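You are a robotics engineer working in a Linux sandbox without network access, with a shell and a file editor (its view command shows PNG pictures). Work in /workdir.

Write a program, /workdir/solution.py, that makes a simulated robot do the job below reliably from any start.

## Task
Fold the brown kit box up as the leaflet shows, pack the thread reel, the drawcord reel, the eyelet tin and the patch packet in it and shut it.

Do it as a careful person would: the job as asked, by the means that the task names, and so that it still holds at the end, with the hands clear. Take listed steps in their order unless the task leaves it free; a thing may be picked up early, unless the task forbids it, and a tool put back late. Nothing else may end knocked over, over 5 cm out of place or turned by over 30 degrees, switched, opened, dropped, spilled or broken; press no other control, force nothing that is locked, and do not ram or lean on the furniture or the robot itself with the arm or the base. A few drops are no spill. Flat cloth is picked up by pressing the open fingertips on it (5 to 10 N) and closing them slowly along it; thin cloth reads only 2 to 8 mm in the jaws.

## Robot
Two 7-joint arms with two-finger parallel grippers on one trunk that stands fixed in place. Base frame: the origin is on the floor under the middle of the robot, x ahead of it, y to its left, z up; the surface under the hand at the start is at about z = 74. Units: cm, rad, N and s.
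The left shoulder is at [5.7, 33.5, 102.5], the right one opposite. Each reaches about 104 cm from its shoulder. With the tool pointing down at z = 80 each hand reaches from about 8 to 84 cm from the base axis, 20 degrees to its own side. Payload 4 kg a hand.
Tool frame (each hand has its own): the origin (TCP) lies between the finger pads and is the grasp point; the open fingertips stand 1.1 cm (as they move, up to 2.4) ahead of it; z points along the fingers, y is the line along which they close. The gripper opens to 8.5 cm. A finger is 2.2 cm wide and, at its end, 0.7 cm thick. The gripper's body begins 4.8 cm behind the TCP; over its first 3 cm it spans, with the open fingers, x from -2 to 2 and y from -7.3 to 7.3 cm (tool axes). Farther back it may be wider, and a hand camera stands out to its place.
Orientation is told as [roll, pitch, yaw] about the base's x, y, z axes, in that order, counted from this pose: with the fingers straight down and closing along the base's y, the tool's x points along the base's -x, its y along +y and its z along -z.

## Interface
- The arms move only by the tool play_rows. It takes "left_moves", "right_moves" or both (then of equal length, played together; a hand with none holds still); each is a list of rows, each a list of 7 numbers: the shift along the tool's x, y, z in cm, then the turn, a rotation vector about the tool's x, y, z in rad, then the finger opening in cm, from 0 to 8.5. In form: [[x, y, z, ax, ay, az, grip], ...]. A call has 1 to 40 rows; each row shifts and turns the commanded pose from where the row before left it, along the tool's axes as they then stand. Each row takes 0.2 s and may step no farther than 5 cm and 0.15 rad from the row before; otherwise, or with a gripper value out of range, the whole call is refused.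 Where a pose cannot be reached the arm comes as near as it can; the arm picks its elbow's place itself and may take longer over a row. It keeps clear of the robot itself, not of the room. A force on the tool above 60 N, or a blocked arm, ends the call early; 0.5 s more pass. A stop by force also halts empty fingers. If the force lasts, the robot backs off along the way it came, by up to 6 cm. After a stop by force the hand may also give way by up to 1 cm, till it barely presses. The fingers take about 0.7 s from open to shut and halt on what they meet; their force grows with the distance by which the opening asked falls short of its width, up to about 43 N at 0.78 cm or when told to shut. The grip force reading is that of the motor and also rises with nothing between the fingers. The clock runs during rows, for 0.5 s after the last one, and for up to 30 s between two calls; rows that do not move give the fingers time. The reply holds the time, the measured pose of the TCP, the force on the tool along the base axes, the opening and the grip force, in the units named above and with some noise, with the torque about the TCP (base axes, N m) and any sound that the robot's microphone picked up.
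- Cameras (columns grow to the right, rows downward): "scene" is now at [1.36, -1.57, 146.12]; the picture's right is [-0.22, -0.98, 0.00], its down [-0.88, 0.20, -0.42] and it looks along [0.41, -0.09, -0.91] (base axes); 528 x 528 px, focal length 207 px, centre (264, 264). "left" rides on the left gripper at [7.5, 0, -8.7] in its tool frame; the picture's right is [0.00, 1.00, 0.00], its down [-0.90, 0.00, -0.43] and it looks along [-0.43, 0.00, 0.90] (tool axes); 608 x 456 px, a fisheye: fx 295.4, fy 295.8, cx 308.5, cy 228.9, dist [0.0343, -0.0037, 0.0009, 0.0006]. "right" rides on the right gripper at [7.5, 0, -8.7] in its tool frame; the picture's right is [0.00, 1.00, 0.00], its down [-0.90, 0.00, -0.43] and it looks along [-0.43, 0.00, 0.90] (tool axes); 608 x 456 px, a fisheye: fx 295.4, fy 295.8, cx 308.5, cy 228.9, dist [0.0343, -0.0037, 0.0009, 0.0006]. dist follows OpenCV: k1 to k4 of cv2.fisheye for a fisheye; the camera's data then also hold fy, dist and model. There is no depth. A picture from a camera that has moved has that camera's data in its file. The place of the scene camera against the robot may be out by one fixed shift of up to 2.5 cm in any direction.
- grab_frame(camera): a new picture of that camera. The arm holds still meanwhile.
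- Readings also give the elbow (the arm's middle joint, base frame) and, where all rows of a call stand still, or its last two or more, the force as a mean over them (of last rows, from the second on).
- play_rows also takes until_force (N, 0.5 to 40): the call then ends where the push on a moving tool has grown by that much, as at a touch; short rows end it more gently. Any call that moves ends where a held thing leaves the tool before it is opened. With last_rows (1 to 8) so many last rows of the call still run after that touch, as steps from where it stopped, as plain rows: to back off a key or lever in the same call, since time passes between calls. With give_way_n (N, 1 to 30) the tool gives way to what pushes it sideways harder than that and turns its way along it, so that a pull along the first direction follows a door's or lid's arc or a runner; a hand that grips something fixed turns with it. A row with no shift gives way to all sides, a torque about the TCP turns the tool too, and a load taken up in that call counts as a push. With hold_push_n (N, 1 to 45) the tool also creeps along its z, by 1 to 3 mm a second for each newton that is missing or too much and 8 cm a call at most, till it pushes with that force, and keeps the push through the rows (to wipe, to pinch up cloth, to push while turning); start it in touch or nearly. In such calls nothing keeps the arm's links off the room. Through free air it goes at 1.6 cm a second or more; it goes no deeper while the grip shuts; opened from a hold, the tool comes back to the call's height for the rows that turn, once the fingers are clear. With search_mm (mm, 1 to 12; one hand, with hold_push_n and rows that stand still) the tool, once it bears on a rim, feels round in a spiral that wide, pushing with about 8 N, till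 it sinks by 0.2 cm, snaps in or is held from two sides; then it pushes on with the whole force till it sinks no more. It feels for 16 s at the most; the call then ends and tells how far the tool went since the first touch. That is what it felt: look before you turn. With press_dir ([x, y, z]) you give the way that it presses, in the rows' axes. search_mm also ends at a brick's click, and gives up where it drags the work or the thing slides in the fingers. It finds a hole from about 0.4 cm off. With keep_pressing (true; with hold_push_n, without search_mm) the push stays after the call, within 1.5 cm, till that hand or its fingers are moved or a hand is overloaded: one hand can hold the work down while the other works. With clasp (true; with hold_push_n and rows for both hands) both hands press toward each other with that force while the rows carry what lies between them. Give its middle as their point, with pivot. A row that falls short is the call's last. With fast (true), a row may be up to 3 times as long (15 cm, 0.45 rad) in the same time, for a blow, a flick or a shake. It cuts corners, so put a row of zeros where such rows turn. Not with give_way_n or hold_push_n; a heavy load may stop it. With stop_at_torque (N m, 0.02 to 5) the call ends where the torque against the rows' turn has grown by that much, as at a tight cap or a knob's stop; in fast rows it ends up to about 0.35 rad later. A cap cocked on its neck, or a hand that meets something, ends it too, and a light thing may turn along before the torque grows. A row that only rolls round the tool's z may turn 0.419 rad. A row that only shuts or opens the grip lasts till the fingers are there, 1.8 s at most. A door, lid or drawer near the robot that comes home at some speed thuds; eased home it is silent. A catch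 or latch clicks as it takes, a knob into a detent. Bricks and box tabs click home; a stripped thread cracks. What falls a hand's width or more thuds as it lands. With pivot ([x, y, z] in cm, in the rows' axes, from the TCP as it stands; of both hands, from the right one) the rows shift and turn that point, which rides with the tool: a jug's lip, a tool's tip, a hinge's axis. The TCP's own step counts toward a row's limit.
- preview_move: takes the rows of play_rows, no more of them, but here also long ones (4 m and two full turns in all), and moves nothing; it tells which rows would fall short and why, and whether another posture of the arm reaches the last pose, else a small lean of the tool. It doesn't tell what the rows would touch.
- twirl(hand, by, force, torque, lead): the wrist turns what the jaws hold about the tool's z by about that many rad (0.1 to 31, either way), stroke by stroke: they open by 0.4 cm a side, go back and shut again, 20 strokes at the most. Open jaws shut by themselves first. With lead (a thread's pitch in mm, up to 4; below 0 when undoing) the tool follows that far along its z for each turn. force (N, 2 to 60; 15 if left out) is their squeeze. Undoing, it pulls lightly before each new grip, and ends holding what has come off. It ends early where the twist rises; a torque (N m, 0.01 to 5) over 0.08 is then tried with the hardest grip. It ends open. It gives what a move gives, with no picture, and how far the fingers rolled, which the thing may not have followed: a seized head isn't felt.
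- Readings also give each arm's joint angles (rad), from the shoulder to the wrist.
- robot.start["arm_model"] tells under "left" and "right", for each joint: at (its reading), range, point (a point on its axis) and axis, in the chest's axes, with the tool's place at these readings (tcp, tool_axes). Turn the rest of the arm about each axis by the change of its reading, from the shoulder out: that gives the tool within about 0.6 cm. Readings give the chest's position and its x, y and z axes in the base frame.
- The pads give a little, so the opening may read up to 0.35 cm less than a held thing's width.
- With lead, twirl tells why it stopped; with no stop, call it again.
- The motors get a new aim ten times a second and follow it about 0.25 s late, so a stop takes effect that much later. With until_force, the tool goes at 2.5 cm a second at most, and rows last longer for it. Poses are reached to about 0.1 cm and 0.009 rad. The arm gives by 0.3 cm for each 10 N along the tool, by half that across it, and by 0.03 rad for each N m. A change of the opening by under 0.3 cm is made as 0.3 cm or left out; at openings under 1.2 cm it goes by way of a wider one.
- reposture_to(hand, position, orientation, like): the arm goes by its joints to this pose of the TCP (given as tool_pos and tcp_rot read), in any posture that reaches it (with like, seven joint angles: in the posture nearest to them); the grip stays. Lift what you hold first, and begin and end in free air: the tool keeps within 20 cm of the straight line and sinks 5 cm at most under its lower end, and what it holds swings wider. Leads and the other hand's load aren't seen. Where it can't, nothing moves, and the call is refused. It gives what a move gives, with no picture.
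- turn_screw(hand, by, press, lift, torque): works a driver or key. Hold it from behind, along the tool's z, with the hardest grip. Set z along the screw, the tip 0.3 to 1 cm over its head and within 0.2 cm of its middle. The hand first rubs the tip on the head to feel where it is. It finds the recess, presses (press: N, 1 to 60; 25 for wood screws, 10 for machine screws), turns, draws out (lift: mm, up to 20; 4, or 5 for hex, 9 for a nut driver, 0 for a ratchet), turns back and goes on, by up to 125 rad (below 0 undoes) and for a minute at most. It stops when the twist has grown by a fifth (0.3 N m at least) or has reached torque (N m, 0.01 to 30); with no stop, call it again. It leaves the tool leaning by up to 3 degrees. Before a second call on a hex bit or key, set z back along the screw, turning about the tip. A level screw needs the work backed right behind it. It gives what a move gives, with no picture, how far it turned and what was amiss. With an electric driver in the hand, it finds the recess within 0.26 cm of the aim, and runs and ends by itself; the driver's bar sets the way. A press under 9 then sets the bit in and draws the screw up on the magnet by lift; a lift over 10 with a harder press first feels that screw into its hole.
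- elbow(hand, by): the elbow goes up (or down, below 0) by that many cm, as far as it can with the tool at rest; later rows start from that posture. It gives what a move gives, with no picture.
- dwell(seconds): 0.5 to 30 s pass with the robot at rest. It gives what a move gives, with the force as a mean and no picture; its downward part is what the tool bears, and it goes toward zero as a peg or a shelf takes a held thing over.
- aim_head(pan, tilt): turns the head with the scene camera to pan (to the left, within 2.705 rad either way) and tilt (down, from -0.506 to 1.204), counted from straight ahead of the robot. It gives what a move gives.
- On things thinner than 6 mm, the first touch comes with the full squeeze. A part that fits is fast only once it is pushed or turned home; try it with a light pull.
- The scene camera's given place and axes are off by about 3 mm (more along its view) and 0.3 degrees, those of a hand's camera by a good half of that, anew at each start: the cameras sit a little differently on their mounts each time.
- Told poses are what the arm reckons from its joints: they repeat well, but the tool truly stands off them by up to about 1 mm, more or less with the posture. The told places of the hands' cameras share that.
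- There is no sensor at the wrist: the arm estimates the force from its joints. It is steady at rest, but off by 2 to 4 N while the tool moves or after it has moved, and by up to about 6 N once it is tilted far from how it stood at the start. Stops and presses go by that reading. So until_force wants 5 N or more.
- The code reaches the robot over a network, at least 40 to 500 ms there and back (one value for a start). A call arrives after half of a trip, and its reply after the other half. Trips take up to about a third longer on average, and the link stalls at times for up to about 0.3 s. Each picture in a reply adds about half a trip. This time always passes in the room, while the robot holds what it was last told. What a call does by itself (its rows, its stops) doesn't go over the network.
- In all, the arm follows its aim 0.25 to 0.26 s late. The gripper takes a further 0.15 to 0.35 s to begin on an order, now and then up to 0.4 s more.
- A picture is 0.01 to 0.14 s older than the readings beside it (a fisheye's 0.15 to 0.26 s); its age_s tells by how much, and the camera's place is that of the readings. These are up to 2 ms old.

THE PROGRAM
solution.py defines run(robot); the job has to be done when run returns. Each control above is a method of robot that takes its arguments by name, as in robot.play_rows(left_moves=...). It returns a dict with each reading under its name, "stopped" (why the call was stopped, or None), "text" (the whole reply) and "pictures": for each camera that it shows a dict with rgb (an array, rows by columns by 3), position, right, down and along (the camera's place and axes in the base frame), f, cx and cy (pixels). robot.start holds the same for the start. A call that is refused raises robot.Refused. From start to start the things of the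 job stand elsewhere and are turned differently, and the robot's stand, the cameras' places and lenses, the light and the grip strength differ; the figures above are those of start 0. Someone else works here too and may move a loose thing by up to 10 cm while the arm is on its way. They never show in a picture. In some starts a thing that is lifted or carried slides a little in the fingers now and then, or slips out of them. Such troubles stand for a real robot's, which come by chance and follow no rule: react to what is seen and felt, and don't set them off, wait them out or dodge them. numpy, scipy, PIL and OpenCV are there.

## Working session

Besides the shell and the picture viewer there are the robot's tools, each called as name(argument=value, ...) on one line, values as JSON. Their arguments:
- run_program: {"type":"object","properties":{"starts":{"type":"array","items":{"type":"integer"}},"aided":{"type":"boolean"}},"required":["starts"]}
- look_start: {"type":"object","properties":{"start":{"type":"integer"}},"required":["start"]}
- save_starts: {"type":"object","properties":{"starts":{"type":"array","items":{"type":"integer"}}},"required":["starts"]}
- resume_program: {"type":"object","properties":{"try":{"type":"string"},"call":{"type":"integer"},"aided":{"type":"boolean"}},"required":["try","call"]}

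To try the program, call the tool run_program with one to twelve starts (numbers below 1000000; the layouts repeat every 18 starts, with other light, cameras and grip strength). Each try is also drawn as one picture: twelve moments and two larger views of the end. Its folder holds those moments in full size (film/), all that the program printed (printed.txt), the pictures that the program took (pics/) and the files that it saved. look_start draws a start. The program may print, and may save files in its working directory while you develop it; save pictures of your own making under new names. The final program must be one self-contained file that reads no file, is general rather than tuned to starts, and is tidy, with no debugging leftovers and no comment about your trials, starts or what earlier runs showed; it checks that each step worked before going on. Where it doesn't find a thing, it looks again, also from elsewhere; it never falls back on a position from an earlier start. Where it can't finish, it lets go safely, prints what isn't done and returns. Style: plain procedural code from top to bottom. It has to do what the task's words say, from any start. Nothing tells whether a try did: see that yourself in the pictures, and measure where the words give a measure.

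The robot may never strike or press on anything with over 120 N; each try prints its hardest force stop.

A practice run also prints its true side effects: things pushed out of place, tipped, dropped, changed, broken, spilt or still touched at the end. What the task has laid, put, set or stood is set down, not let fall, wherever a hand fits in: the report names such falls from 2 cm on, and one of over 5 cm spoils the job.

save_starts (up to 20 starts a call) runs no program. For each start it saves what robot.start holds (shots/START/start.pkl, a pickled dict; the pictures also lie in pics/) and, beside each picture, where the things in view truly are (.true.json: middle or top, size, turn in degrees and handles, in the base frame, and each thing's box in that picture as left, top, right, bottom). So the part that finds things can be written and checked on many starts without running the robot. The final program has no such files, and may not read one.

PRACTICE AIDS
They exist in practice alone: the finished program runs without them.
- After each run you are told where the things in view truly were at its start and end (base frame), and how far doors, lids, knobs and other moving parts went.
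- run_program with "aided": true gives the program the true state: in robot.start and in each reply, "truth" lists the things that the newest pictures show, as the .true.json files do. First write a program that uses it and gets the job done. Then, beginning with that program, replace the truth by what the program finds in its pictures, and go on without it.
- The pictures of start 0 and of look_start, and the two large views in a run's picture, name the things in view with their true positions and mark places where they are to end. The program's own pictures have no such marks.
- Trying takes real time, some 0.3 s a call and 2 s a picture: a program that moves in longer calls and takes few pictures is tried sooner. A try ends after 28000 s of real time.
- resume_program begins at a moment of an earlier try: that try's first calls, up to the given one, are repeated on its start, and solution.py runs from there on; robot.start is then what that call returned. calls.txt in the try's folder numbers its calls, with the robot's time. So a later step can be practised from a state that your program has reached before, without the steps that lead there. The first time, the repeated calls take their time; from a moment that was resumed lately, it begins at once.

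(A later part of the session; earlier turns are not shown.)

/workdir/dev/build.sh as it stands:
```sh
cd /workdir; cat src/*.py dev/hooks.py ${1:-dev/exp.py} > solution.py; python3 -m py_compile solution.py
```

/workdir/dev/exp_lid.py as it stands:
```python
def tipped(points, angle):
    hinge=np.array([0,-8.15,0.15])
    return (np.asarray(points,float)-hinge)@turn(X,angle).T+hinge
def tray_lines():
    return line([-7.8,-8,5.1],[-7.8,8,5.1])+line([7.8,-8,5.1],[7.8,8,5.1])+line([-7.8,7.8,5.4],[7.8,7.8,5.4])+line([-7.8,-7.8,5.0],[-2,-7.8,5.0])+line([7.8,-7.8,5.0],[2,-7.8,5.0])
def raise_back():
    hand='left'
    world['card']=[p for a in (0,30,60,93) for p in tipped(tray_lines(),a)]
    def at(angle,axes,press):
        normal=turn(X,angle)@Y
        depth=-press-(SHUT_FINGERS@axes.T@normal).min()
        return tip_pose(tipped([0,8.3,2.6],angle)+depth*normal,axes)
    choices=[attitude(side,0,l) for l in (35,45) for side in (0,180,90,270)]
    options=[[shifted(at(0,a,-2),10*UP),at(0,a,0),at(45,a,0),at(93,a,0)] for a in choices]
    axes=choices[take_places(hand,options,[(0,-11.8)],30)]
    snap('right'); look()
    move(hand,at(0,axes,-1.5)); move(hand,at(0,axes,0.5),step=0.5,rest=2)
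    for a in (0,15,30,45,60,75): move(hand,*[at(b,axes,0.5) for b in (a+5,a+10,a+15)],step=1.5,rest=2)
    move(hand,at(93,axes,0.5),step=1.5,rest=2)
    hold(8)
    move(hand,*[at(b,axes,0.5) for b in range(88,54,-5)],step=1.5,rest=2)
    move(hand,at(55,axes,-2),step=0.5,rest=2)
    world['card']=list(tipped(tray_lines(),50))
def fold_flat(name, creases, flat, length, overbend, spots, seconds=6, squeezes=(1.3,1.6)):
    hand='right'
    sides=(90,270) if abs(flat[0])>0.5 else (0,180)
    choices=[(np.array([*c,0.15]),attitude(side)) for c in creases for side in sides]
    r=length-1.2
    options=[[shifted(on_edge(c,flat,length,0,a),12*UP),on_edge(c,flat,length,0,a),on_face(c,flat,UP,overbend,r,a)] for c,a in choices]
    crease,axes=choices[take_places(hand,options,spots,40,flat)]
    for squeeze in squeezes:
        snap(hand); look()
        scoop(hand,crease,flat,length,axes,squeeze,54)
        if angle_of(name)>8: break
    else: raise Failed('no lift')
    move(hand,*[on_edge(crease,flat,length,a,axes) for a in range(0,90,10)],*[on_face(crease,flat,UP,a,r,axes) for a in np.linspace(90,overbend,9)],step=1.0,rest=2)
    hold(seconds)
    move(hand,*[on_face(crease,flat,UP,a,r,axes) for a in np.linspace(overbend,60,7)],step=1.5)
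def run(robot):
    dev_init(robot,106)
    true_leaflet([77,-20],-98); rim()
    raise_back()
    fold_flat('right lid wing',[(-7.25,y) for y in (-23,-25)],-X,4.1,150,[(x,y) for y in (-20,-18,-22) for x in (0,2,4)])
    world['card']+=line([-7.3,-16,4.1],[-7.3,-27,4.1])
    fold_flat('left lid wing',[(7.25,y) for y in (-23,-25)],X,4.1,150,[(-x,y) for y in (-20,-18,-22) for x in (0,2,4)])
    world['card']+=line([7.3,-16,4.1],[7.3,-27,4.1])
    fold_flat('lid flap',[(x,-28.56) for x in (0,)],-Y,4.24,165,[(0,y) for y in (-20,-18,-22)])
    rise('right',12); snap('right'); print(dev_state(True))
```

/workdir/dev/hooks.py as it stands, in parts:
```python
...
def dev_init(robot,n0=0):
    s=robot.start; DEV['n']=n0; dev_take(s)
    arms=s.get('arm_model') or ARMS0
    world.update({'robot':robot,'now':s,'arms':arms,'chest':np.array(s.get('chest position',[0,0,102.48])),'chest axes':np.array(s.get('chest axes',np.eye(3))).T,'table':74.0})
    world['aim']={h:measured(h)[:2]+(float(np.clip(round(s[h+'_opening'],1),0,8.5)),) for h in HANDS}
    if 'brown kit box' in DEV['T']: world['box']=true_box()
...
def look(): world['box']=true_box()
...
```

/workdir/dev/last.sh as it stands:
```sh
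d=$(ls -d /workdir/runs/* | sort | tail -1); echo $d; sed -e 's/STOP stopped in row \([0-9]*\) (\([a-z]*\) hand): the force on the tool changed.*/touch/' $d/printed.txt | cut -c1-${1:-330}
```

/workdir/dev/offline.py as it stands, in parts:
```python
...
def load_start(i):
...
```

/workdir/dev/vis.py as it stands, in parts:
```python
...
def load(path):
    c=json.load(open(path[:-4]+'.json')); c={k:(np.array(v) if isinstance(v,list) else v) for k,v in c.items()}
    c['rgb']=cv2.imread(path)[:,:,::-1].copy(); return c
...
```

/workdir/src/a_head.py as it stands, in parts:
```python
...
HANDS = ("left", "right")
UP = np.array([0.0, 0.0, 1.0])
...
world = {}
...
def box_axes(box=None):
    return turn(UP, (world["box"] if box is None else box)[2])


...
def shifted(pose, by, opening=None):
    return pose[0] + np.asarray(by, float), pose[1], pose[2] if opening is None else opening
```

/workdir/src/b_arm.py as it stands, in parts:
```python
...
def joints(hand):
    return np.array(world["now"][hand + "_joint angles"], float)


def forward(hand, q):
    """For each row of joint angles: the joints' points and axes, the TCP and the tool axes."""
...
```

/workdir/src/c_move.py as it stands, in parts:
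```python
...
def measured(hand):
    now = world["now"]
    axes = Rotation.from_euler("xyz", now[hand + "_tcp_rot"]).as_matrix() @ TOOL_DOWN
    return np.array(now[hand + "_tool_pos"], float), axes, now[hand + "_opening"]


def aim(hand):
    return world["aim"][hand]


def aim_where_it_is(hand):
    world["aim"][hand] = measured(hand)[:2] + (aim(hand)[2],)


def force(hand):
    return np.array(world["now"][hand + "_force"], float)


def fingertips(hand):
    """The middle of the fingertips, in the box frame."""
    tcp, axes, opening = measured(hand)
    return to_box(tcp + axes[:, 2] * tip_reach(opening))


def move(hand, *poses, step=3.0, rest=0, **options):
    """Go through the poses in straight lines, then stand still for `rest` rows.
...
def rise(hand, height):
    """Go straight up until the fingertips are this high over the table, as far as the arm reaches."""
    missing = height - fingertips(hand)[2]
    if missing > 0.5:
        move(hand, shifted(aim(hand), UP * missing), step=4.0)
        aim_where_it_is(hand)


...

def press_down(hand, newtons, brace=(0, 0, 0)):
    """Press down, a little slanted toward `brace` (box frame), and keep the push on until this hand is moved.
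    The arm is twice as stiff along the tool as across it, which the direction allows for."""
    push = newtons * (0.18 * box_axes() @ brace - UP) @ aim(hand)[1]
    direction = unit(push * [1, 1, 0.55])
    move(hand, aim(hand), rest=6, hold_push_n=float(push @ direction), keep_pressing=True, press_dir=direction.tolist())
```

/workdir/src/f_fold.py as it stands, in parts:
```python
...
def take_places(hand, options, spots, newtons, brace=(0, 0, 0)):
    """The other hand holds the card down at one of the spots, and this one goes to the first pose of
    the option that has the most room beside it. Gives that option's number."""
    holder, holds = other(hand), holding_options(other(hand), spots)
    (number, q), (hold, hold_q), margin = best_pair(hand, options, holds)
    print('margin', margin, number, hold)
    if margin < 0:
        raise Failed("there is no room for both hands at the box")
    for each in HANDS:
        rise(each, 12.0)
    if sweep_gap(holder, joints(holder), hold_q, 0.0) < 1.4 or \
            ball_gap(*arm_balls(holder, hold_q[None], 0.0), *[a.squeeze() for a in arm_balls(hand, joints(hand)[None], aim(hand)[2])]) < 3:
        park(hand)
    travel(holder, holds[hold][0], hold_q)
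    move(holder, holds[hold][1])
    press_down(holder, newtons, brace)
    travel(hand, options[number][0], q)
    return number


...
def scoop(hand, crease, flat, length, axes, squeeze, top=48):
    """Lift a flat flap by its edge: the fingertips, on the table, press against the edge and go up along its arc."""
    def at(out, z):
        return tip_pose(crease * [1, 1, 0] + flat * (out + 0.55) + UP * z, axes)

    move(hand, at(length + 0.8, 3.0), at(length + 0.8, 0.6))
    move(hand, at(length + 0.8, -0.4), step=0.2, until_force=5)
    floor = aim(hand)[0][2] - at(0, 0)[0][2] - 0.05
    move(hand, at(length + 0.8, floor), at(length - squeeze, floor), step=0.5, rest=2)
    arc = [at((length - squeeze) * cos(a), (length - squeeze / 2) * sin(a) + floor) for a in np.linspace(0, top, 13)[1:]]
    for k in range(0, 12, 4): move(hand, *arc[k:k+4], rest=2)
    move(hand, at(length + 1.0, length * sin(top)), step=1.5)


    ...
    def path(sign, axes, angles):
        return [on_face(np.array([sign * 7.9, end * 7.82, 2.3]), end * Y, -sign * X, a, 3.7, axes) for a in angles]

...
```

```bash
cd /workdir && cut -c1-150 runs/041_start2/printed.txt | head -50; cat > dev/t4.py <<'EOF'
import pickle,sys; sys.path.insert(0,'dev')
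from offline import *
load_start(2)
S=pickle.load(open('runs/041_start2/compl.pkl','rb')) if __import__('os').path.exists('runs/041_start2/compl.pkl') else pickle.load(open('compl.pkl','rb'))
A=[];B=[]
for h,q,d,r,F,M in S:
    P,D,t,a=forward(h,q[None]); P,D,t,a=P[0],D[0],t[0],a[0]
    J=np.hstack([np.cross(D,t-P),D]).T
    w=np.r_[F,M*100]
    A.append(J*(J.T@w)*np.array([1,1,1,20,20,20])[:,None]); B.append(np.r_[d,20*r])
A=np.concatenate(A);B=np.concatenate(B)
from scipy.optimize import nnls
c,_=nnls(A,B); print(1/np.maximum(c,1e-9)/100, np.std((A@c-B).reshape(-1,6),0))
A2=np.stack([A[:,:4].sum(1),A[:,4:].sum(1)],1); c,_=nnls(A2,B); print(1/c/100, np.std((A2@c-B).reshape(-1,6),0))
EOF
ls runs/041_start2; cat dev/offline.py; python3 dev/t4.py
```

```text
-- left (45, 22) 8.11089990625294
left [45.  22.  77.7] d [-0.04 -0.03 -0.01] r [0. 0. 0.] F [-0.22 -3.9   1.  ] M [0.68 0.04 0.13]
left [45.  22.  76.4] d [ 0.01 -0.01  0.25] r [ 0.   0.  -0.1] F [-0.83 -1.11  5.91] M [0.29 0.11 0.18]
left [45.  22.  76.4] d [ 0.01 -0.02  0.85] r [ 0.1 -0.1 -0.1] F [-4.08  0.17 19.63] M [0.32 0.22 0.2 ]
left [45.1 22.  76.4] d [-0.49 -0.03  0.84] r [ 0.1  0.2 -0.2] F [-12.95  -0.99  24.56] M [0.28 0.15 0.15]
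left [45.1 22.  76.4] d [ 0.66 -0.02  0.85] r [-0.1 -0.8  0. ] F [ 6.59  0.09 19.24] M [ 0.28 -0.02 -0.01]
left [45.1 22.  76.4] d [ 0.09 -0.51  0.84] r [-0.4 -0.1 -0.2] F [-3.47 -7.38 22.35] M [0.39 0.28 0.12]
left [45.1 22.  76.4] d [0.09 0.45 0.84] r [ 0.5 -0.1 -0.1] F [-3.44  6.18 22.77] M [ 0.53  0.05 -0.02]
left [45.1 22.  76.4] d [ 0.09 -0.03  1.44] r [ 0.1 -0.1 -0.1] F [-5.58  1.89 33.27] M [0.47 0.18 0.07]
left [45.1 22.  76.4] d [ 0.09 -0.03  2.04] r [ 0.2 -0.1 -0.1] F [-8.15  2.96 46.99] M [0.5  0.32 0.07]
-- left (45, -14) 9.0
left [ 45.  -14.   77.7] d [-0.03 -0.01 -0.01] r [ 0.1 -0.  -0. ] F [ 0.62 -2.28  0.56] M [0.36 0.19 0.17]
left [ 45.  -14.1  76.7] d [ 0.03 -0.08  0.54] r [ 0.   0.  -0.1] F [-2.89 -0.36 10.31] M [ 0.4  -0.12 -0.05]
left [ 45.  -14.1  76.7] d [ 0.03 -0.08  1.13] r [-0.1 -0.1 -0.1] F [-5.03  1.71 19.41] M [ 0.46 -0.05 -0.06]
left [ 45.4 -14.3  76.6] d [-0.25 -0.29  1.1 ] r [-0.3  0.1 -0.2] F [-7.15  0.79 18.61] M [0.38 0.23 0.01]
left [ 45.1 -14.2  76.6] d [ 0.7  -0.22  1.12] r [-0.6 -0.8  0.1] F [ 4.68 -1.66 16.23] M [0.12 0.   0.13]
left [ 45.1 -14.2  76.6] d [ 0.12 -0.71  1.12] r [-1.  -0.4 -0.1] F [-0.8  -5.14 16.35] M [0.04 0.05 0.16]
left [ 45.2 -14.4  76.6] d [0.19 0.11 1.11] r [ 0.1 -0.2 -0. ] F [-3.05  6.4  20.46] M [ 0.16 -0.01  0.13]
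left [ 45.2 -14.4  76.6] d [ 0.19 -0.37  1.7 ] r [-0.6 -0.2 -0.1] F [-3.74  2.55 27.3 ] M [0.07 0.13 0.22]
left [ 45.2 -14.4  76.6] d [ 0.2  -0.38  2.29] r [-0.6 -0.2 -0.1] F [-6.29  5.78 36.6 ] M [0.15 0.22 0.23]
-- left (45, -40) 4.46417850091652
left [ 45.  -38.4  77.2] d [ 0.03 -0.01  0.05] r [-0.1 -0.   0.1] F [-0.49  0.07  1.4 ] M [0.28 0.05 0.29]
left [ 45.1 -38.6  76.8] d [ 0.1  -0.12  1.21] r [-0.7 -0.2  0.2] F [-3.8   4.27 15.63] M [ 0.44 -0.19  0.43]
left [ 45.1 -38.6  76.8] d [ 0.12 -0.18  1.79] r [-1.  -0.3  0.2] F [-6.04  5.87 20.32] M [ 0.42 -0.23  0.35]
left [ 45.3 -38.8  76.8] d [-0.28 -0.34  1.79] r [-1.   0.  -0.1] F [-7.85  4.96 21.3 ] M [0.27 0.   0.13]
left [ 45.3 -38.8  76.8] d [ 0.87 -0.33  1.79] r [-1.4 -1.   0.6] F [ 3.2  -1.45 17.06] M [ 0.35 -0.24  0.23]
left [ 45.3 -38.7  76.8] d [ 0.29 -0.8   1.79] r [-1.8 -0.6  0.2] F [-0.98 -6.8  15.83] M [ 0.04 -0.26  0.16]
left [ 45.4 -39.   76.8] d [ 0.38 -0.04  1.8 ] r [-0.9 -0.4  0.3] F [-3.69  7.75 21.7 ] M [ 0.41 -0.05  0.26]
left [ 45.4 -39.   76.8] d [ 0.38 -0.52  2.39] r [-1.6 -0.5  0.2] F [-2.29  4.82 26.93] M [ 0.29 -0.03  0.04]
left [ 45.4 -39.   76.7] d [ 0.37 -0.51  2.98] r [-1.8 -0.6  0.4] F [-4.44  8.68 33.79] M [0.32 0.03 0.02]
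left [ 45.4 -38.9  76.7] d [ 0.38 -0.5   3.57] r [-2.  -0.6  0.3] F [-6.7  12.78 40.62] M [0.37 0.08 0.01]
-- right (35, -30) 2.6416139993349574
right [ 34.9 -30.   77.8] d [-0.08 -0.03  0.02] r [-0.2 -0.1  0.2] F [ 0.47 -0.85  0.38] M [0.18 0.12 0.13]
right [ 35.  -30.   76.6] d [ 0.01 -0.03  0.51] r [-0.3 -0.2  0.2] F [-2.21 -0.87 17.93] M [0.16 0.04 0.22]
right [ 35.  -30.   76.6] d [ 0.   -0.02  1.08] r [-0.4 -0.3  0.1] F [-3.52 -2.15 37.16] M [0.12 0.13 0.21]
-- right (56, -22) 8.14485962447162
right [ 56.  -22.   77.8] d [ 0.   -0.02  0.05] r [ 0.2  0.2 -0.1] F [-0.18 -0.47  1.18] M [-0.02 -0.06  0.13]
right [ 56.  -22.   76.7] d [0.03 0.   0.53] r [ 0.2  0.2 -0.1] F [-3.53 -1.2  11.7 ] M [0.   0.05 0.27]
right [ 56.  -22.   76.6] d [0.03 0.   1.11] r [ 0.2  0.2 -0.1] F [-7.22 -2.19 22.92] M [-0.03  0.15  0.28]
right [ 56.4 -21.9  76.6] d [-0.15  0.06  1.1 ] r [ 0.2  0.4 -0.2] F [-10.09  -1.36  22.87] M [-0.15  0.12  0.08]
right [ 56.2 -22.   76.6] d [0.83 0.05 1.12] r [ 0.3 -1.2 -0.1] F [ 6.48  0.06 16.19] M [-0.1  -0.07  0.18]
right [ 56.3 -21.9  76.6] d [ 0.26 -0.41  1.12] r [-0.3 -0.5 -0.4] F [-3.01 -7.   21.78] M [-0.3   0.17  0.22]
right [ 56.2 -22.   76.6] d [0.25 0.55 1.12] r [ 0.5 -0.6 -0.2] F [-0.94  5.37 19.65] M [-0.11  0.23  0.05]
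right [ 56.2 -21.9  76.6] d [0.25 0.07 1.7 ] r [ 0.1 -0.7 -0.2] F [-4.45 -1.49 31.07] M [-0.24  0.31  0.2 ]
right [ 56.2 -21.9  76.6] d [0.25 0.07 2.29] r [ 0.1 -0.7 -0.2] F [-8.2  -2.56 42.25] M [-0.26  0.39  0.2 ]
-- right (45, -22) 7.490185785314781
right [ 45.  -23.4  77.3] d [-0.05  0.04  0.03] r [-0.1  0.1 -0. ] F [-0.7   0.14  0.32] M [ 0.11 -0.11  0.08]
right [ 45.  -23.4  76.4] d [ 0.05 -0.04  0.67] r [0.3 0.  0.1] F [-2.7  -0.22 16.22] M [ 0.   -0.02  0.17]
right [ 45.1 -23.4  76.4] d [ 0.06 -0.04  1.27] r [ 0.4 -0.1  0.1] F [-5.04 -2.85 32.2 ] M [-0.02  0.13  0.19]
right [ 45.2 -23.4  76.3] d [-0.39 -0.02  1.25] r [0.4 0.1 0.2] F [-13.04  -4.15  33.99] M [-0.11 -0.05  0.06]
calls.txt
compl.pkl
film
film.png
pics
printed.txt
solution.py
import pickle,json,glob,time,sys
for f in sorted(glob.glob('/workdir/src/*.py')): exec(compile(open(f).read(),f,'exec'))
np.set_printoptions(precision=2,suppress=True,linewidth=200)
def load_start(i):
    s=pickle.load(open(f'/workdir/shots/{i}/start.pkl','rb'))
    T={}
    for c in ['scene','left','right']:
        for t in json.load(open(f'/workdir/shots/{i}/pics/000_{c}.true.json'))['things']: T[t['name']]=t
    world.clear(); world.update({'now':s,'arms':s['arm_model'],'chest':np.array(s['chest position']),'chest axes':np.array(s['chest axes']).T,'table':74.0})
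    b=T['brown kit box']; world['box']=np.array([b['centre'][0],b['centre'][1],(b['yaw'])%360-180])
    world['aim']={h:(np.array(s[h+'_tool_pos']),TOOL_DOWN,8.5) for h in HANDS}
    return s,T
[     657.45      603.47    13504.73 10000000.        115.68      274.93 10000000.  ] [0.15 0.21 0.25 0.09 0.08 0.09]
[785.96 426.56] [0.11 0.29 0.3  0.09 0.07 0.05]
```

```bash
cd /workdir && cat > dev/t4.py <<'EOF'
import pickle,sys; sys.path.insert(0,'dev')
from offline import *
load_start(2)
S=pickle.load(open('runs/041_start2/compl.pkl','rb'))
def pred(K,show=False):
    out=[]
    for h,q,d,r,F,M in S:
        P,D,t,a=forward(h,q[None]); P,D,t,a=P[0],D[0],t[0],a[0]
        tip=t+2.43*a[:,2]
        J=np.cross(D,tip-P).T
        C=J@np.diag(1/(100*K))@J.T
        dt=d+np.cross(r,2.43*a[:,2])
        f=np.linalg.solve(C,dt); rr=D.T@((J.T@f)/(100*K))
        out.append(np.r_[f-F,5*np.degrees(rr-r)])
        if show and np.linalg.norm(F)>12: print(h,t,f,F,np.degrees(rr),np.degrees(r))
    return np.array(out)
for name,ex,x0 in (('two',lambda x:np.exp(x)[[0,0,0,0,1,1,1]],np.log([800,400.])),('all',lambda x:np.exp(x),np.log([800,800,800,800,400,400,400.]))):
    s=least_squares(lambda x:pred(ex(x)).ravel(),x0); print(name,ex(s.x),pred(ex(s.x)).std(0))
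pred(ex(s.x),True)
EOF
python3 dev/t4.py | cut -c1-170 | head -40
```

```text
two [322.18 322.18 322.18 322.18 103.27 103.27 103.27] [2.76 4.76 5.75 1.19 1.24 0.74]
all [1.59e+02 2.99e+02 6.15e+02 2.92e+01 7.07e+01 5.36e+02 1.04e+12] [3.38 3.87 5.03 1.05 1.8  1.16]
left [44.99 21.97 76.34] [-5.46  1.6  23.41] [-4.08  0.17 19.63] [ 0.09 -0.66  0.12] [ 0.11 -0.06 -0.09]
left [45.13 21.98 76.35] [-6.62  1.32 26.18] [-12.95  -0.99  24.56] [ 0.17 -0.27 -0.03] [ 0.11  0.17 -0.21]
left [45.01 21.94 76.39] [-3.85  1.86 19.01] [ 6.59  0.09 19.24] [-0.03 -1.18  0.32] [-0.11 -0.8   0.02]
left [45.03 22.07 76.33] [-5.43 -1.19 21.67] [-3.47 -7.38 22.35] [-0.22 -0.71 -0.03] [-0.4  -0.11 -0.21]
left [45.09 21.93 76.35] [-4.92  4.23 23.3 ] [-3.44  6.18 22.77] [ 0.36 -0.72  0.31] [ 0.52 -0.12 -0.09]
left [45.11 21.97 76.37] [-9.09  2.73 38.94] [-5.58  1.89 33.27] [ 0.14 -1.18  0.23] [ 0.11 -0.11 -0.09]
left [45.22 21.96 76.37] [-12.99   3.93  55.18] [-8.15  2.96 46.99] [ 0.21 -1.64  0.31] [ 0.23 -0.11 -0.09]
left [ 45.11 -14.06  76.6 ] [-4.82  5.71 13.97] [-5.03  1.71 19.41] [-0.44 -0.34 -0.02] [-0.11 -0.11 -0.09]
left [ 45.42 -14.21  76.62] [-5.45  5.05 13.59] [-7.15  0.79 18.61] [-0.55 -0.16 -0.13] [-0.29  0.12 -0.21]
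left [ 45.15 -14.22  76.62] [-2.17  4.27  9.83] [ 4.68 -1.66 16.23] [-0.68 -0.87  0.11] [-0.63 -0.8   0.09]
left [ 45.16 -14.13  76.62] [-3.68  2.98  9.79] [-0.8  -5.14 16.35] [-0.97 -0.53 -0.13] [-0.97 -0.4  -0.09]
left [ 45.27 -14.4   76.59] [-4.41  6.2  13.93] [-3.05  6.4  20.46] [-0.3  -0.41  0.06] [ 0.11 -0.17 -0.02]
left [ 45.18 -14.38  76.61] [-6.43  7.45 18.8 ] [-3.74  2.55 27.3 ] [-0.9  -0.66 -0.05] [-0.57 -0.17 -0.09]
left [ 45.27 -14.31  76.61] [-9.04 10.59 26.27] [-6.29  5.78 36.6 ] [-1.1  -0.83 -0.06] [-0.57 -0.17 -0.09]
left [ 45.11 -38.54  76.75] [-3.4   7.88  9.61] [-3.8   4.27 15.63] [-0.56 -0.18  0.06] [-0.68 -0.22  0.2 ]
left [ 45.21 -38.6   76.65] [-5.1  11.71 14.32] [-6.04  5.87 20.32] [-0.83 -0.25  0.06] [-1.02 -0.3   0.16]
left [ 45.32 -38.82  76.7 ] [-5.44 10.81 14.21] [-7.85  4.96 21.3 ] [-0.84 -0.1  -0.2 ] [-1.02  0.   -0.1 ]
left [ 45.3  -38.77  76.78] [-3.27  8.13 10.54] [ 3.2  -1.45 17.06] [-1.09 -0.66  0.61] [-1.43 -1.    0.64]
left [ 45.35 -38.76  76.78] [-3.26  4.06  8.74] [-0.98 -6.8  15.83] [-1.26 -0.55  0.26] [-1.83 -0.6   0.19]
left [ 45.38 -38.98  76.68] [-5.   12.84 14.53] [-3.69  7.75 21.7 ] [-0.8  -0.3   0.23] [-0.91 -0.39  0.35]
left [ 45.4  -38.94  76.67] [-5.72 11.89 16.03] [-2.29  4.82 26.93] [-1.33 -0.52  0.27] [-1.6  -0.52  0.23]
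left [ 45.41 -38.97  76.71] [-7.68 16.7  21.42] [-4.44  8.68 33.79] [-1.54 -0.57  0.24] [-1.83 -0.6   0.37]
left [ 45.38 -38.93  76.56] [-9.61 21.51 26.9 ] [-6.7  12.78 40.62] [-1.76 -0.62  0.21] [-2.   -0.6   0.25]
right [ 35.05 -30.02  76.64] [-3.15  0.36 24.91] [-2.21 -0.87 17.93] [-0.25 -0.62  0.08] [-0.29 -0.23  0.21]
right [ 34.95 -30.03  76.57] [-6.7  1.4 53.5] [-3.52 -2.15 37.16] [-0.51 -1.29  0.22] [-0.4  -0.29  0.15]
right [ 56.01 -22.02  76.59] [-3.35 -0.75  8.96] [-3.53 -1.2  11.7 ] [ 0.08 -0.31  0.01] [ 0.17  0.17 -0.07]
right [ 56.08 -22.01  76.59] [-7.12 -1.61 18.92] [-7.22 -2.19 22.92] [ 0.15 -0.63  0.02] [ 0.17  0.17 -0.07]
right [ 56.49 -22.    76.58] [-7.68 -1.37 19.6 ] [-10.09  -1.36  22.87] [ 0.17 -0.47  0.05] [ 0.17  0.4  -0.18]
right [ 56.24 -22.02  76.62] [-4.32 -1.46 13.39] [ 6.48  0.06 16.19] [ 0.23 -1.34 -0.02] [ 0.29 -1.2  -0.13]
right [ 56.34 -21.9   76.59] [-6.34 -3.12 17.93] [-3.01 -7.   21.78] [-0.07 -0.82 -0.12] [-0.29 -0.46 -0.41]
right [ 56.36 -21.91  76.65] [-6.39  0.33 16.48] [-0.94  5.37 19.65] [ 0.48 -0.88  0.18] [ 0.51 -0.63 -0.19]
right [ 56.37 -21.99  76.59] [-10.19  -2.24  27.14] [-4.45 -1.49 31.07] [ 0.28 -1.17  0.04] [ 0.11 -0.69 -0.18]
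right [ 56.41 -21.87  76.59] [-14.07  -3.15  37.17] [-8.2  -2.56 42.25] [ 0.36 -1.5   0.05] [ 0.11 -0.69 -0.18]
right [ 45.01 -23.38  76.3 ] [-2.6  -3.08 16.07] [-2.7  -0.22 16.22] [ 0.2  -0.42 -0.31] [0.29 0.   0.09]
right [ 45.05 -23.41  76.32] [-4.92 -5.69 30.33] [-5.04 -2.85 32.2 ] [ 0.39 -0.76 -0.57] [ 0.41 -0.06  0.09]
right [ 45.35 -23.45  76.33] [-5.72 -6.38 31.21] [-13.04  -4.15  33.99] [ 0.45 -0.35 -0.54] [0.41 0.12 0.21]
right [44.97  4.13 76.25] [-4.88 -5.67 16.71] [-4.11 -3.79 20.48] [ 0.43 -0.42 -0.05] [ 0.4  -0.17  0.32]
right [45.17  4.26 76.35] [-6.28 -5.43 18.42] [-10.89  -4.57  21.3 ] [ 0.39 -0.13  0.17] [0.4  0.17 0.49]
```

```bash
cd /workdir
python3 - <<'EOF'
import re
s=open('src/c_move.py').read()
i=s.index('def press_down')
s=s[:i]+'''def stiffness(hand):
    """About how many N it takes to push the tool 1 cm off its aim, along x, y and z."""
    reach = np.linalg.norm((measured(hand)[0] - forward(hand, joints(hand)[None])[0][0, 1])[:2])
    return np.array([14.0, 14.0, 950.0 / reach])


def press_down(hand, newtons, brace=(0, 0, 0)):
    """Press down, a little slanted toward `brace` (box frame), and leave the push on."""
    wanted = newtons * (UP - 0.2 * box_axes() @ brace)
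    for _ in range(5):
        missing = wanted - force(hand)
        if abs(missing[2]) < 3 and np.linalg.norm(missing[:2]) < 3:
            return
        if force(hand)[2] < 0.5 * newtons:
            missing = 0.8 * missing[2] * UP
        tcp, axes, opening = aim(hand)
        depth = tcp - 0.9 * missing / stiffness(hand) - measured(hand)[0]
        move(hand, (measured(hand)[0] + np.clip(depth, [-1.6, -1.6, -3.2], 1.6), axes, opening), step=0.6, rest=2)
'''
open('src/c_move.py','w').write(s)
s=open('src/f_fold.py').read()
s=s.replace('''    move(hand, at(length + 0.8, 3.0), at(length + 0.8, 0.6))
    move(hand, at(length + 0.8, -0.4), step=0.2, until_force=5)
    floor = aim(hand)[0][2] - at(0, 0)[0][2] - 0.05
''','''    move(hand, at(length + 0.8, 3.0), at(length + 0.8, 0.6))
    move(hand, at(length + 0.8, -0.25), step=0.3, rest=2)
    floor = measured(hand)[0][2] - at(0, 0)[0][2] - 0.02
''')
s=s.replace('''    for each in HANDS:
        rise(each, 12.0)''','''    for each in HANDS:
        rise(each, 12.0)''')
open('src/f_fold.py','w').write(s)
s=open('src/c_move.py').read()
s=s.replace('''    missing = height - fingertips(hand)[2]
    if missing > 0.5:
        move(hand, shifted(aim(hand), UP * missing), step=4.0)
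        aim_where_it_is(hand)''','''    missing = height - fingertips(hand)[2]
    if missing > 0.5:
        slack = measured(hand)[0], *aim(hand)[1:]
        move(hand, slack, shifted(slack, UP * missing), step=3.0)''')
open('src/c_move.py','w').write(s)
s=open('dev/exp_lid.py').read()
s=s.replace("dev_init(robot,106)","dev_init(robot,128)").replace("    raise_back()\n","    look(); world['card']=list(tipped(tray_lines()+[[x,y,0.3] for x in (-6,-3,0,3,6) for y in range(-8,9,2)],42))\n")
s=s.replace("spots,40,flat","spots,35,flat")
open('dev/exp.py','w').write(s)
EOF
sh dev/build.sh
```

```text
(no output)
```

resume_program(try="038_start2", call=128, aided=true)

```text
start 2: the program crashed; ended at 383 s after 5 calls; force stops 0; side effects: kit box lid is still touched; picture: runs/042_start2/film.png
truly, at the start (base frame, cm): brown kit box middle [44.1, -22.2, 74.1], turned 178.0 degrees; thread reel middle [36.9, 2.9, 75.6], turned 80.0 degrees; brown kit box inside top [44.1, -22.3, 74.3], turned 178.0 degrees; drawcord reel middle [48.8, 15.1, 75.2], turned 59.0 degrees; eyelet tin middle [37.3, 10.6, 75.0], turned -76.0 degrees; patch packet middle [49.5, 2.9, 75.1], turned -96.0 degrees; red long-sleeved top middle [69.1, 29.3, 76.4], its own corners (two of the hem, then the upper outer ends) [[70.4, 38.9, 74.5], [77.9, 20.7, 74.3], [71.6, 25.0, 74.8], [63.6, 28.7, 74.3]], the middle of its top edge [75.7, 31.7, 74.1], 20% lying open; brown kit box left side middle [54.3, -22.4, 74.1], turned to -0.0 degrees (shut 90.0, open 0.0); brown kit box left front ear middle [54.6, -11.7, 74.1], turned to -0.0 degrees (shut 90.0, open 0.0); brown kit box front wall middle [44.4, -11.4, 74.1], turned to -0.0 degrees (shut 90.0, open 0.0);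 brown kit box inner wall middle [44.6, -5.7, 74.1], turned to 0.0 degrees (shut 90.0, open 0.0); brown kit box wall top middle [44.5, -8.6, 74.1], turned to -0.0 degrees (shut 90.0, open 0.0); brown kit box left back ear middle [54.0, -33.1, 74.1], turned to 0.0 degrees (shut 90.0, open 0.0); brown kit box back wall middle [43.8, -32.9, 74.1], turned to -0.0 degrees (shut 90.0, open 0.0); brown kit box right side middle [33.9, -21.9, 74.1], turned to -0.0 degrees (shut 90.0, open 0.0); brown kit box right front ear middle [34.2, -11.2, 74.1], turned to -0.0 degrees (shut 90.0, open 0.0)
truly, at the end (base frame, cm): brown kit box middle [44.7, -24.1, 79.5], turned 178.0 degrees; thread reel middle [36.9, 2.9, 75.6], turned 80.0 degrees; drawcord reel middle [48.8, 15.1, 75.2], turned 59.0 degrees; eyelet tin middle [37.3, 10.6, 75.0], turned -76.0 degrees; patch packet middle [49.5, 2.9, 75.1], turned -96.0 degrees; brown kit box lid middle [44.0, -43.0, 74.1], turned to -0.0 degrees (shut 90.0, open 0.0); brown kit box left lid wing middle [53.1, -43.7, 74.2], turned to 0.0 degrees (shut 90.0, open 0.0); brown kit box back wall middle [44.4, -32.8, 74.1], turned to 40.7 degrees (shut 90.0, open 0.0); brown kit box left back ear middle [49.2, -31.8, 76.3], turned to 90.5 degrees (shut 90.0, open 0.0); brown kit box right back ear middle [39.7, -31.4, 76.3], turned to 91.8 degrees (shut 90.0, open 0.0); brown kit box right lid wing middle [34.8, -43.0, 74.2], turned to 0.0 degrees (shut 90.0, open 0.0); brown kit box lid flap middle [43.6, -52.7, 74.2], turned to 0.0 degrees (shut 90.0, open 0.0); brown kit box left side middle [52.2, -26.0, 81.4], turned to 91.4 degrees (shut 90.0, open 0.0); brown kit box right side middle [37.1, -25.5, 81.4], turned to 91.4 degrees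 (shut 90.0, open 0.0); brown kit box wall top middle [44.8, -21.4, 88.4], turned to 92.3 degrees (shut 90.0, open 0.0); brown kit box front wall middle [44.9, -19.5, 86.7], turned to 89.5 degrees (shut 90.0, open 0.0)
truly, parts that move: brown kit box left side turns from 90 (shut) to 0 (open) degrees: -0 at the start, -0 to 91.4 on the way, 91.4 at the end; brown kit box left front ear turns from 90 (shut) to 0 (open) degrees: -0 at the start, -0 to -0 on the way, -0 at the end; brown kit box front wall turns from 90 (shut) to 0 (open) degrees: -0 at the start, -0 to 89.5 on the way, 89.5 at the end; brown kit box inner wall turns from 90 (shut) to 0 (open) degrees: 0 at the start, 0 to 86.9 on the way, 86.9 at the end; brown kit box wall top turns from 90 (shut) to 0 (open) degrees: -0 at the start, -0 to 92.3 on the way, 92.3 at the end; brown kit box left back ear turns from 90 (shut) to 0 (open) degrees: 0 at the start, 0 to 90.5 on the way, 90.5 at the end; brown kit box back wall turns from 90 (shut) to 0 (open) degrees: -0 at the start, -0 to 40.7 on the way, 40.7 at the end; brown kit box right side turns from 90 (shut) to 0 (open) degrees: -0 at the start, -0 to 91.4 on the way, 91.4 at the end
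margin 2.350766054790803 3 47
#129 travel:331<take_places l[  2.05 -20.01  11.94] F[-1.  0.  3.] w0.0 dq0.01 Rs=91 Ls=91 Rbe=92 Lbe=90 WT=92 BW=41 box=[ 44.7 -24.1  79.5  -2.   41. ]
#130 take_places:410<fold_flat l[  1.89 -20.02   1.24] F[-0.  1.  2.] w0.0
#131 press_down:365<take_places l[  2.08 -20.23   1.  ] F[-5.  7. 19.] w0.0
#132 press_down:365<take_places l[  2.07 -20.23   1.  ] F[ 0.  1. 29.] w0.0
#133 press_down:365<take_places l[  2.06 -20.22   1.07] F[-0.  2.  3.] w0.0 STOP stopped in row 3 (left hand): the arm was blocked; the commanded pose is now the measured one
Traceback (most recent call last):
  File "solution.py", line 666, in run
    fold_flat('right lid wing',[(-7.25,y) for y in (-23,-25)],-X,4.1,150,[(x,y) for y in (-20,-18,-22) for x in (0,2,4)])
    ~~~~~~~~~^^^^^^^^^^^^^^^^^^^^^^^^^^^^^^^^^^^^^^^^^^^^^^^^^^^^^^^^^^^^^^^^^^^^^^^^^^^^^^^^^^^^^^^^^^^^^^^^^^^^^^^^^^^^
  File "solution.py", line 653, in fold_flat
    crease,axes=choices[take_places(hand,options,spots,35,flat)]
                        ~~~~~~~~~~~^^^^^^^^^^^^^^^^^^^^^^^^^^^^
  File "solution.py", line 411, in take_places
    press_down(holder, newtons, brace)
    ~~~~~~~~~~^^^^^^^^^^^^^^^^^^^^^^^^
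  File "solution.py", line 365, in press_down
    move(hand, (measured(hand)[0] + np.clip(depth, [-1.6, -1.6, -3.2], 1.6), axes, opening), step=0.6, rest=2)
    ~~~~^^^^^^^^^^^^^^^^^^^^^^^^^^^^^^^^^^^^^^^^^^^^^^^^^^^^^^^^^^^^^^^^^^^^^^^^^^^^^^^^^^^^^^^^^^^^^^^^^^^^^^
  File "solution.py", line 276, in move
    raise Failed(f"the {hand} hand was stopped: {reply['stopped']}")
<run_path>.Failed: the left hand was stopped: stopped in row 3 (left hand): the arm was blocked; the commanded pose is now the measured one
```

```bash
cd /workdir && python3 - <<'EOF'
s=open('src/c_move.py').read()
i=s.index('def stiffness')
s=s[:i]+'''def press_down(hand, newtons, brace=(0, 0, 0)):
    """Press down, a little slanted toward `brace` (box frame), and leave the push on.
    The arm is the spring: the farther it reaches out, the softer it is."""
    brace = box_axes() @ brace
    reach = np.linalg.norm((measured(hand)[0] - forward(hand, joints(hand)[None])[0][0, 1])[:2])
    for _ in range(5):
        felt, (tcp, axes, opening), there = force(hand), aim(hand), measured(hand)[0]
        goal = tcp - UP * (newtons - felt[2]) * reach / 1100
        if felt[2] > 0.4 * newtons:
            goal = goal + brace * (0.2 * felt[2] + felt @ brace) / 16
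        goal = there + (goal - there) * min(1.0, 3.0 / np.linalg.norm(goal - there))
        if np.linalg.norm(goal - tcp) < 0.17:
            return
        move(hand, (goal, axes, opening), step=0.6, rest=2)
'''
open('src/c_move.py','w').write(s)
EOF
sh dev/build.sh
```

```text
(no output)
```

resume_program(try="038_start2", call=128, aided=true)

```text
start 2: the program ran to its end; ended at 516 s after 57 calls; force stops 0; side effects: kit box lid is still touched; picture: runs/043_start2/film.png
truly, at the start (base frame, cm): brown kit box middle [44.1, -22.2, 74.1], turned 178.0 degrees; thread reel middle [36.9, 2.9, 75.6], turned 80.0 degrees; brown kit box inside top [44.1, -22.3, 74.3], turned 178.0 degrees; drawcord reel middle [48.8, 15.1, 75.2], turned 59.0 degrees; eyelet tin middle [37.3, 10.6, 75.0], turned -76.0 degrees; patch packet middle [49.5, 2.9, 75.1], turned -96.0 degrees; red long-sleeved top middle [69.1, 29.3, 76.4], its own corners (two of the hem, then the upper outer ends) [[70.4, 38.9, 74.5], [77.9, 20.7, 74.3], [71.6, 25.0, 74.8], [63.6, 28.7, 74.3]], the middle of its top edge [75.7, 31.7, 74.1], 20% lying open; brown kit box left side middle [54.3, -22.4, 74.1], turned to -0.0 degrees (shut 90.0, open 0.0); brown kit box left front ear middle [54.6, -11.7, 74.1], turned to -0.0 degrees (shut 90.0, open 0.0); brown kit box front wall middle [44.4, -11.4, 74.1], turned to -0.0 degrees (shut 90.0, open 0.0); brown kit box inner wall middle [44.6, -5.7, 74.1], turned to 0.0 degrees (shut 90.0, open 0.0); brown kit box wall top middle [44.5, -8.6, 74.1], turned to -0.0 degrees (shut 90.0, open 0.0); brown kit box left back ear middle [54.0, -33.1, 74.1], turned to 0.0 degrees (shut 90.0, open 0.0); brown kit box back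 wall middle [43.8, -32.9, 74.1], turned to -0.0 degrees (shut 90.0, open 0.0); brown kit box right side middle [33.9, -21.9, 74.1], turned to -0.0 degrees (shut 90.0, open 0.0); brown kit box right front ear middle [34.2, -11.2, 74.1], turned to -0.0 degrees (shut 90.0, open 0.0)
truly, at the end (base frame, cm): brown kit box middle [44.8, -24.2, 79.4], turned 178.0 degrees; thread reel middle [36.9, 2.9, 75.6], turned 80.0 degrees; drawcord reel middle [48.8, 15.1, 75.2], turned 59.0 degrees; eyelet tin middle [37.3, 10.6, 75.0], turned -76.0 degrees; patch packet middle [49.5, 2.9, 75.1], turned -96.0 degrees; brown kit box lid middle [44.3, -43.2, 74.1], turned to 0.0 degrees (shut 90.0, open 0.0); brown kit box back wall middle [44.6, -33.1, 74.1], turned to 40.1 degrees (shut 90.0, open 0.0); brown kit box left back ear middle [49.4, -31.9, 76.3], turned to 90.5 degrees (shut 90.0, open 0.0); brown kit box left lid wing middle [51.7, -43.8, 76.1], turned to 82.7 degrees (shut 90.0, open 0.0); brown kit box right back ear middle [39.9, -31.6, 76.3], turned to 91.7 degrees (shut 90.0, open 0.0); brown kit box right lid wing middle [36.8, -43.4, 76.1], turned to 82.7 degrees (shut 90.0, open 0.0); brown kit box lid flap middle [44.1, -50.7, 76.2], turned to 95.4 degrees (shut 90.0, open 0.0); brown kit box left side middle [52.4, -26.1, 81.4], turned to 91.3 degrees (shut 90.0, open 0.0); brown kit box right side middle [37.2, -25.7, 81.4], turned to 91.4 degrees (shut 90.0, open 0.0); brown kit box wall top middle [44.9, -21.5, 88.4], turned to 92.2 degrees (shut 90.0, open 0.0); brown kit box front wall middle [45.0, -19.6, 86.6], turned to 89.5 degrees (shut 90.0, open 0.0)
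truly, parts that move: brown kit box left side turns from 90 (shut) to 0 (open) degrees: -0 at the start, -0 to 91.4 on the way, 91.3 at the end; brown kit box left front ear turns from 90 (shut) to 0 (open) degrees: -0 at the start, -0 to -0 on the way, -0 at the end; brown kit box front wall turns from 90 (shut) to 0 (open) degrees: -0 at the start, -0 to 89.5 on the way, 89.5 at the end; brown kit box inner wall turns from 90 (shut) to 0 (open) degrees: 0 at the start, 0 to 86.9 on the way, 86.9 at the end; brown kit box wall top turns from 90 (shut) to 0 (open) degrees: -0 at the start, -0 to 92.3 on the way, 92.2 at the end; brown kit box left back ear turns from 90 (shut) to 0 (open) degrees: 0 at the start, 0 to 90.5 on the way, 90.5 at the end; brown kit box back wall turns from 90 (shut) to 0 (open) degrees: -0 at the start, -0 to 40.7 on the way, 40.1 at the end; brown kit box right side turns from 90 (shut) to 0 (open) degrees: -0 at the start, -0 to 91.4 on the way, 91.4 at the end
.  ] F[-6. 11. 32.] w0.0
#152 press_down:361<take_places l[ -1.8  -20.33   0.98] F[-8. 14. 35.] w0.0
#153 travel:331<take_places r[ 12.65 -24.95  12.29] F[-1. -0.  1.] w0.0 dq0.02
#154 snap:602<fold_flat grab_frame [taken: ]
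#155 scoop:430<fold_flat r[ 12.66 -24.96   0.68] F[ 1. -0.  1.] w0.0
#156 scoop:431<fold_flat r[ 12.7  -24.98  -0.05] F[0. 0. 4.] w0.0
#157 scoop:433<fold_flat r[ 11.82 -25.16   0.43] F[18. -2.  0.] w0.0 Lw=6 box=[ 44.8 -24.2  79.4  -2.   40. ]
#158 scoop:435<fold_flat r[ 11.53 -25.17   1.52] F[15. -2.  1.] w0.0 Lw=21
#159 scoop:435<fold_flat r[ 10.96 -25.16   2.56] F[13. -2.  4.] w0.0 Lw=37
#160 scoop:435<fold_flat r[ 10.18 -25.16   3.37] F[12. -1.  6.] w0.0 Lw=52
#161 scoop:436<fold_flat r[ 12.87 -25.     3.37] F[-1. -1.  0.] w0.0 Lw=23
#162 fold_flat:655 r[  5.17 -25.     2.27] F[4. 1. 3.] w0.0 Lw=140
#163 hold:441<fold_flat dwell Lw=141
#164 fold_flat:657 r[ 11.04 -24.99   1.28] F[-1.  0.  2.] w0.0 Lw=83
margin 0.36535994373417546 0 23
#165 rise:292<take_places l[ -2.23 -20.35  11.86] F[-2.  0.  2.] w0.0
#166 rise:292<take_places r[ 11.09 -25.08  12.06] F[-1.  0. -1.] w0.0
#167 travel:331<take_places l[ -0.02 -18.05  11.96] F[0. 0. 1.] w0.0 dq0.04
#168 take_places:406<fold_flat l[  0.08 -18.09   1.32] F[-2. -1.  1.] w0.0
#169 press_down:361<take_places l[  0.12 -18.2    0.84] F[-6.  6. 26.] w0.0
#170 press_down:361<take_places l[  0.11 -18.2    0.84] F[-8. 10. 33.] w0.0
#171 press_down:361<take_places l[  0.12 -18.19   0.84] F[-8.  7. 33.] w0.0
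#172 travel:331<take_places r[ -0.   -34.12  12.25] F[0. 0. 1.] w0.0 dq0.04
#173 snap:602<fold_flat grab_frame [taken: ]
#174 scoop:430<fold_flat r[  0.03 -34.23   0.66] F[-0. -0.  0.] w0.0
#175 scoop:431<fold_flat r[  0.02 -34.25  -0.06] F[-0.  1.  5.] w0.0
#176 scoop:433<fold_flat r[  0.07 -33.27   0.11] F[  0. -17.   1.] w0.0 Fl=2
#177 scoop:435<fold_flat r[  0.06 -33.06   1.32] F[  0. -15.   2.] w0.0 Fl=19
#178 scoop:435<fold_flat r[  0.05 -32.46   2.45] F[ -1. -12.   4.] w0.0 Fl=36
#179 scoop:435<fold_flat r[  0.05 -31.62   3.35] F[  0. -11.   7.] w0.0 Fl=53
#180 scoop:436<fold_flat r[  0.04 -34.42   3.49] F[-1.  1.  0.] w0.0 Fl=24
#181 fold_flat:655 r[  0.06 -25.71   1.34] F[ 1. -1.  3.] w0.0 Fl=161
#182 hold:441<fold_flat dwell
#183 fold_flat:657 r[  0.09 -32.55   1.52] F[-0.  1.  1.] w0.0 Fl=95
#184 rise:292 r[  0.11 -32.58  12.04] F[-1. -1.  1.] w0.0
#185 snap:602 grab_frame [taken: ]
 Rs=91 Ls=91 Rbe=92 Lbe=90 FW=90 BW=40 Lid=0 Rw=83 Lw=83 Fl=95 box=[ 44.8 -24.2  79.4  -2.   40. ]
```

```bash
cd /workdir && sh dev/last.sh 150 | head -70
```

```text
/workdir/runs/043_start2
margin 2.350766054790803 3 47
#129 travel:331<take_places l[  2.03 -20.03  11.94] F[1. 0. 2.] w0.0 dq0.01 Rs=91 Ls=91 Rbe=92 Lbe=90 WT=92 BW=41 box=[ 44.7 -24.1  79.5  -2.   41. ]
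#130 take_places:406<fold_flat l[  2.02 -20.02   1.32] F[-1. -1.  2.] w0.0
#131 press_down:361<take_places l[  2.17 -20.31   1.  ] F[-7.  7. 25.] w0.0
#132 press_down:361<take_places l[  2.17 -20.32   1.  ] F[-3.  9. 30.] w0.0
#133 press_down:361<take_places l[  2.17 -20.32   1.01] F[ 0.  7. 28.] w0.0
#134 travel:331<take_places r[-12.69 -24.95  12.3 ] F[ 1. -1.  1.] w0.0 dq0.08
#135 snap:602<fold_flat grab_frame FW=90 [taken: ]
#136 scoop:430<fold_flat r[-12.7  -24.95   0.62] F[ 1. -0.  1.] w0.0
#137 scoop:431<fold_flat r[-12.75 -24.9   -0.05] F[0. 1. 8.] w0.0
#138 scoop:433<fold_flat r[-11.89 -24.94  -0.04] F[-18.  -1.   8.] w0.0
#139 scoop:435<fold_flat r[-11.68 -25.06   0.79] F[-16.  -2.  -1.] w0.0 Rw=11
#140 scoop:435<fold_flat r[-11.24 -25.07   1.91] F[-16.  -2.   3.] w0.0 Rw=28
#141 scoop:435<fold_flat r[-10.53 -25.06   2.87] F[-16.  -3.   8.] w0.0 Rw=44
#142 scoop:436<fold_flat r[-12.95 -24.98   3.31] F[2. 0. 1.] w0.0 Rw=18
#143 fold_flat:655 r[ -5.03 -24.93   2.07] F[-3. -0.  6.] w0.0 Rw=140 box=[ 44.7 -24.1  79.4  -1.   40. ]
#144 hold:441<fold_flat dwell
#145 fold_flat:657 r[-11.   -25.03   1.38] F[ 1. -0.  1.] w0.0 Rw=83
margin 2.52139809323717 3 39
#146 rise:292<take_places l[  2.41 -20.33  11.86] F[-2.  3.  3.] w0.0
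#147 rise:292<take_places r[-10.95 -25.07  12.02] F[ 1. -0. -1.] w0.0
#148 travel:331<take_places l[ -1.94 -20.05  11.98] F[-2.  0.  0.] w0.0 dq0.02
#149 take_places:406<fold_flat l[ -1.95 -20.06   1.28] F[-2.  2.  2.] w0.0
#150 press_down:361<take_places l[ -1.83 -20.26   1.  ] F[-8. 10. 26.] w0.0
#151 press_down:361<take_places l[ -1.82 -20.29   1.  ] F[-6. 11. 32.] w0.0
#152 press_down:361<take_places l[ -1.8  -20.33   0.98] F[-8. 14. 35.] w0.0
#153 travel:331<take_places r[ 12.65 -24.95  12.29] F[-1. -0.  1.] w0.0 dq0.02
#154 snap:602<fold_flat grab_frame [taken: ]
#155 scoop:430<fold_flat r[ 12.66 -24.96   0.68] F[ 1. -0.  1.] w0.0
#156 scoop:431<fold_flat r[ 12.7  -24.98  -0.05] F[0. 0. 4.] w0.0
#157 scoop:433<fold_flat r[ 11.82 -25.16   0.43] F[18. -2.  0.] w0.0 Lw=6 box=[ 44.8 -24.2  79.4  -2.   40. ]
#158 scoop:435<fold_flat r[ 11.53 -25.17   1.52] F[15. -2.  1.] w0.0 Lw=21
#159 scoop:435<fold_flat r[ 10.96 -25.16   2.56] F[13. -2.  4.] w0.0 Lw=37
#160 scoop:435<fold_flat r[ 10.18 -25.16   3.37] F[12. -1.  6.] w0.0 Lw=52
#161 scoop:436<fold_flat r[ 12.87 -25.     3.37] F[-1. -1.  0.] w0.0 Lw=23
#162 fold_flat:655 r[  5.17 -25.     2.27] F[4. 1. 3.] w0.0 Lw=140
#163 hold:441<fold_flat dwell Lw=141
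#164 fold_flat:657 r[ 11.04 -24.99   1.28] F[-1.  0.  2.] w0.0 Lw=83
margin 0.36535994373417546 0 23
#165 rise:292<take_places l[ -2.23 -20.35  11.86] F[-2.  0.  2.] w0.0
#166 rise:292<take_places r[ 11.09 -25.08  12.06] F[-1.  0. -1.] w0.0
#167 travel:331<take_places l[ -0.02 -18.05  11.96] F[0. 0. 1.] w0.0 dq0.04
#168 take_places:406<fold_flat l[  0.08 -18.09   1.32] F[-2. -1.  1.] w0.0
#169 press_down:361<take_places l[  0.12 -18.2    0.84] F[-6.  6. 26.] w0.0
#170 press_down:361<take_places l[  0.11 -18.2    0.84] F[-8. 10. 33.] w0.0
#171 press_down:361<take_places l[  0.12 -18.19   0.84] F[-8.  7. 33.] w0.0
#172 travel:331<take_places r[ -0.   -34.12  12.25] F[0. 0. 1.] w0.0 dq0.04
#173 snap:602<fold_flat grab_frame [taken: ]
#174 scoop:430<fold_flat r[  0.03 -34.23   0.66] F[-0. -0.  0.] w0.0
#175 scoop:431<fold_flat r[  0.02 -34.25  -0.06] F[-0.  1.  5.] w0.0
#176 scoop:433<fold_flat r[  0.07 -33.27   0.11] F[  0. -17.   1.] w0.0 Fl=2
#177 scoop:435<fold_flat r[  0.06 -33.06   1.32] F[  0. -15.   2.] w0.0 Fl=19
#178 scoop:435<fold_flat r[  0.05 -32.46   2.45] F[ -1. -12.   4.] w0.0 Fl=36
#179 scoop:435<fold_flat r[  0.05 -31.62   3.35] F[  0. -11.   7.] w0.0 Fl=53
#180 scoop:436<fold_flat r[  0.04 -34.42   3.49] F[-1.  1.  0.] w0.0 Fl=24
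#181 fold_flat:655 r[  0.06 -25.71   1.34] F[ 1. -1.  3.] w0.0 Fl=161
#182 hold:441<fold_flat dwell
#183 fold_flat:657 r[  0.09 -32.55   1.52] F[-0.  1.  1.] w0.0 Fl=95
#184 rise:292 r[  0.11 -32.58  12.04] F[-1. -1.  1.] w0.0
#185 snap:602 grab_frame [taken: ]
 Rs=91 Ls=91 Rbe=92 Lbe=90 FW=90 BW=40 Lid=0 Rw=83 Lw=83 Fl=95 box=[ 44.8 -24.2  79.4  -2.   40. ]
```

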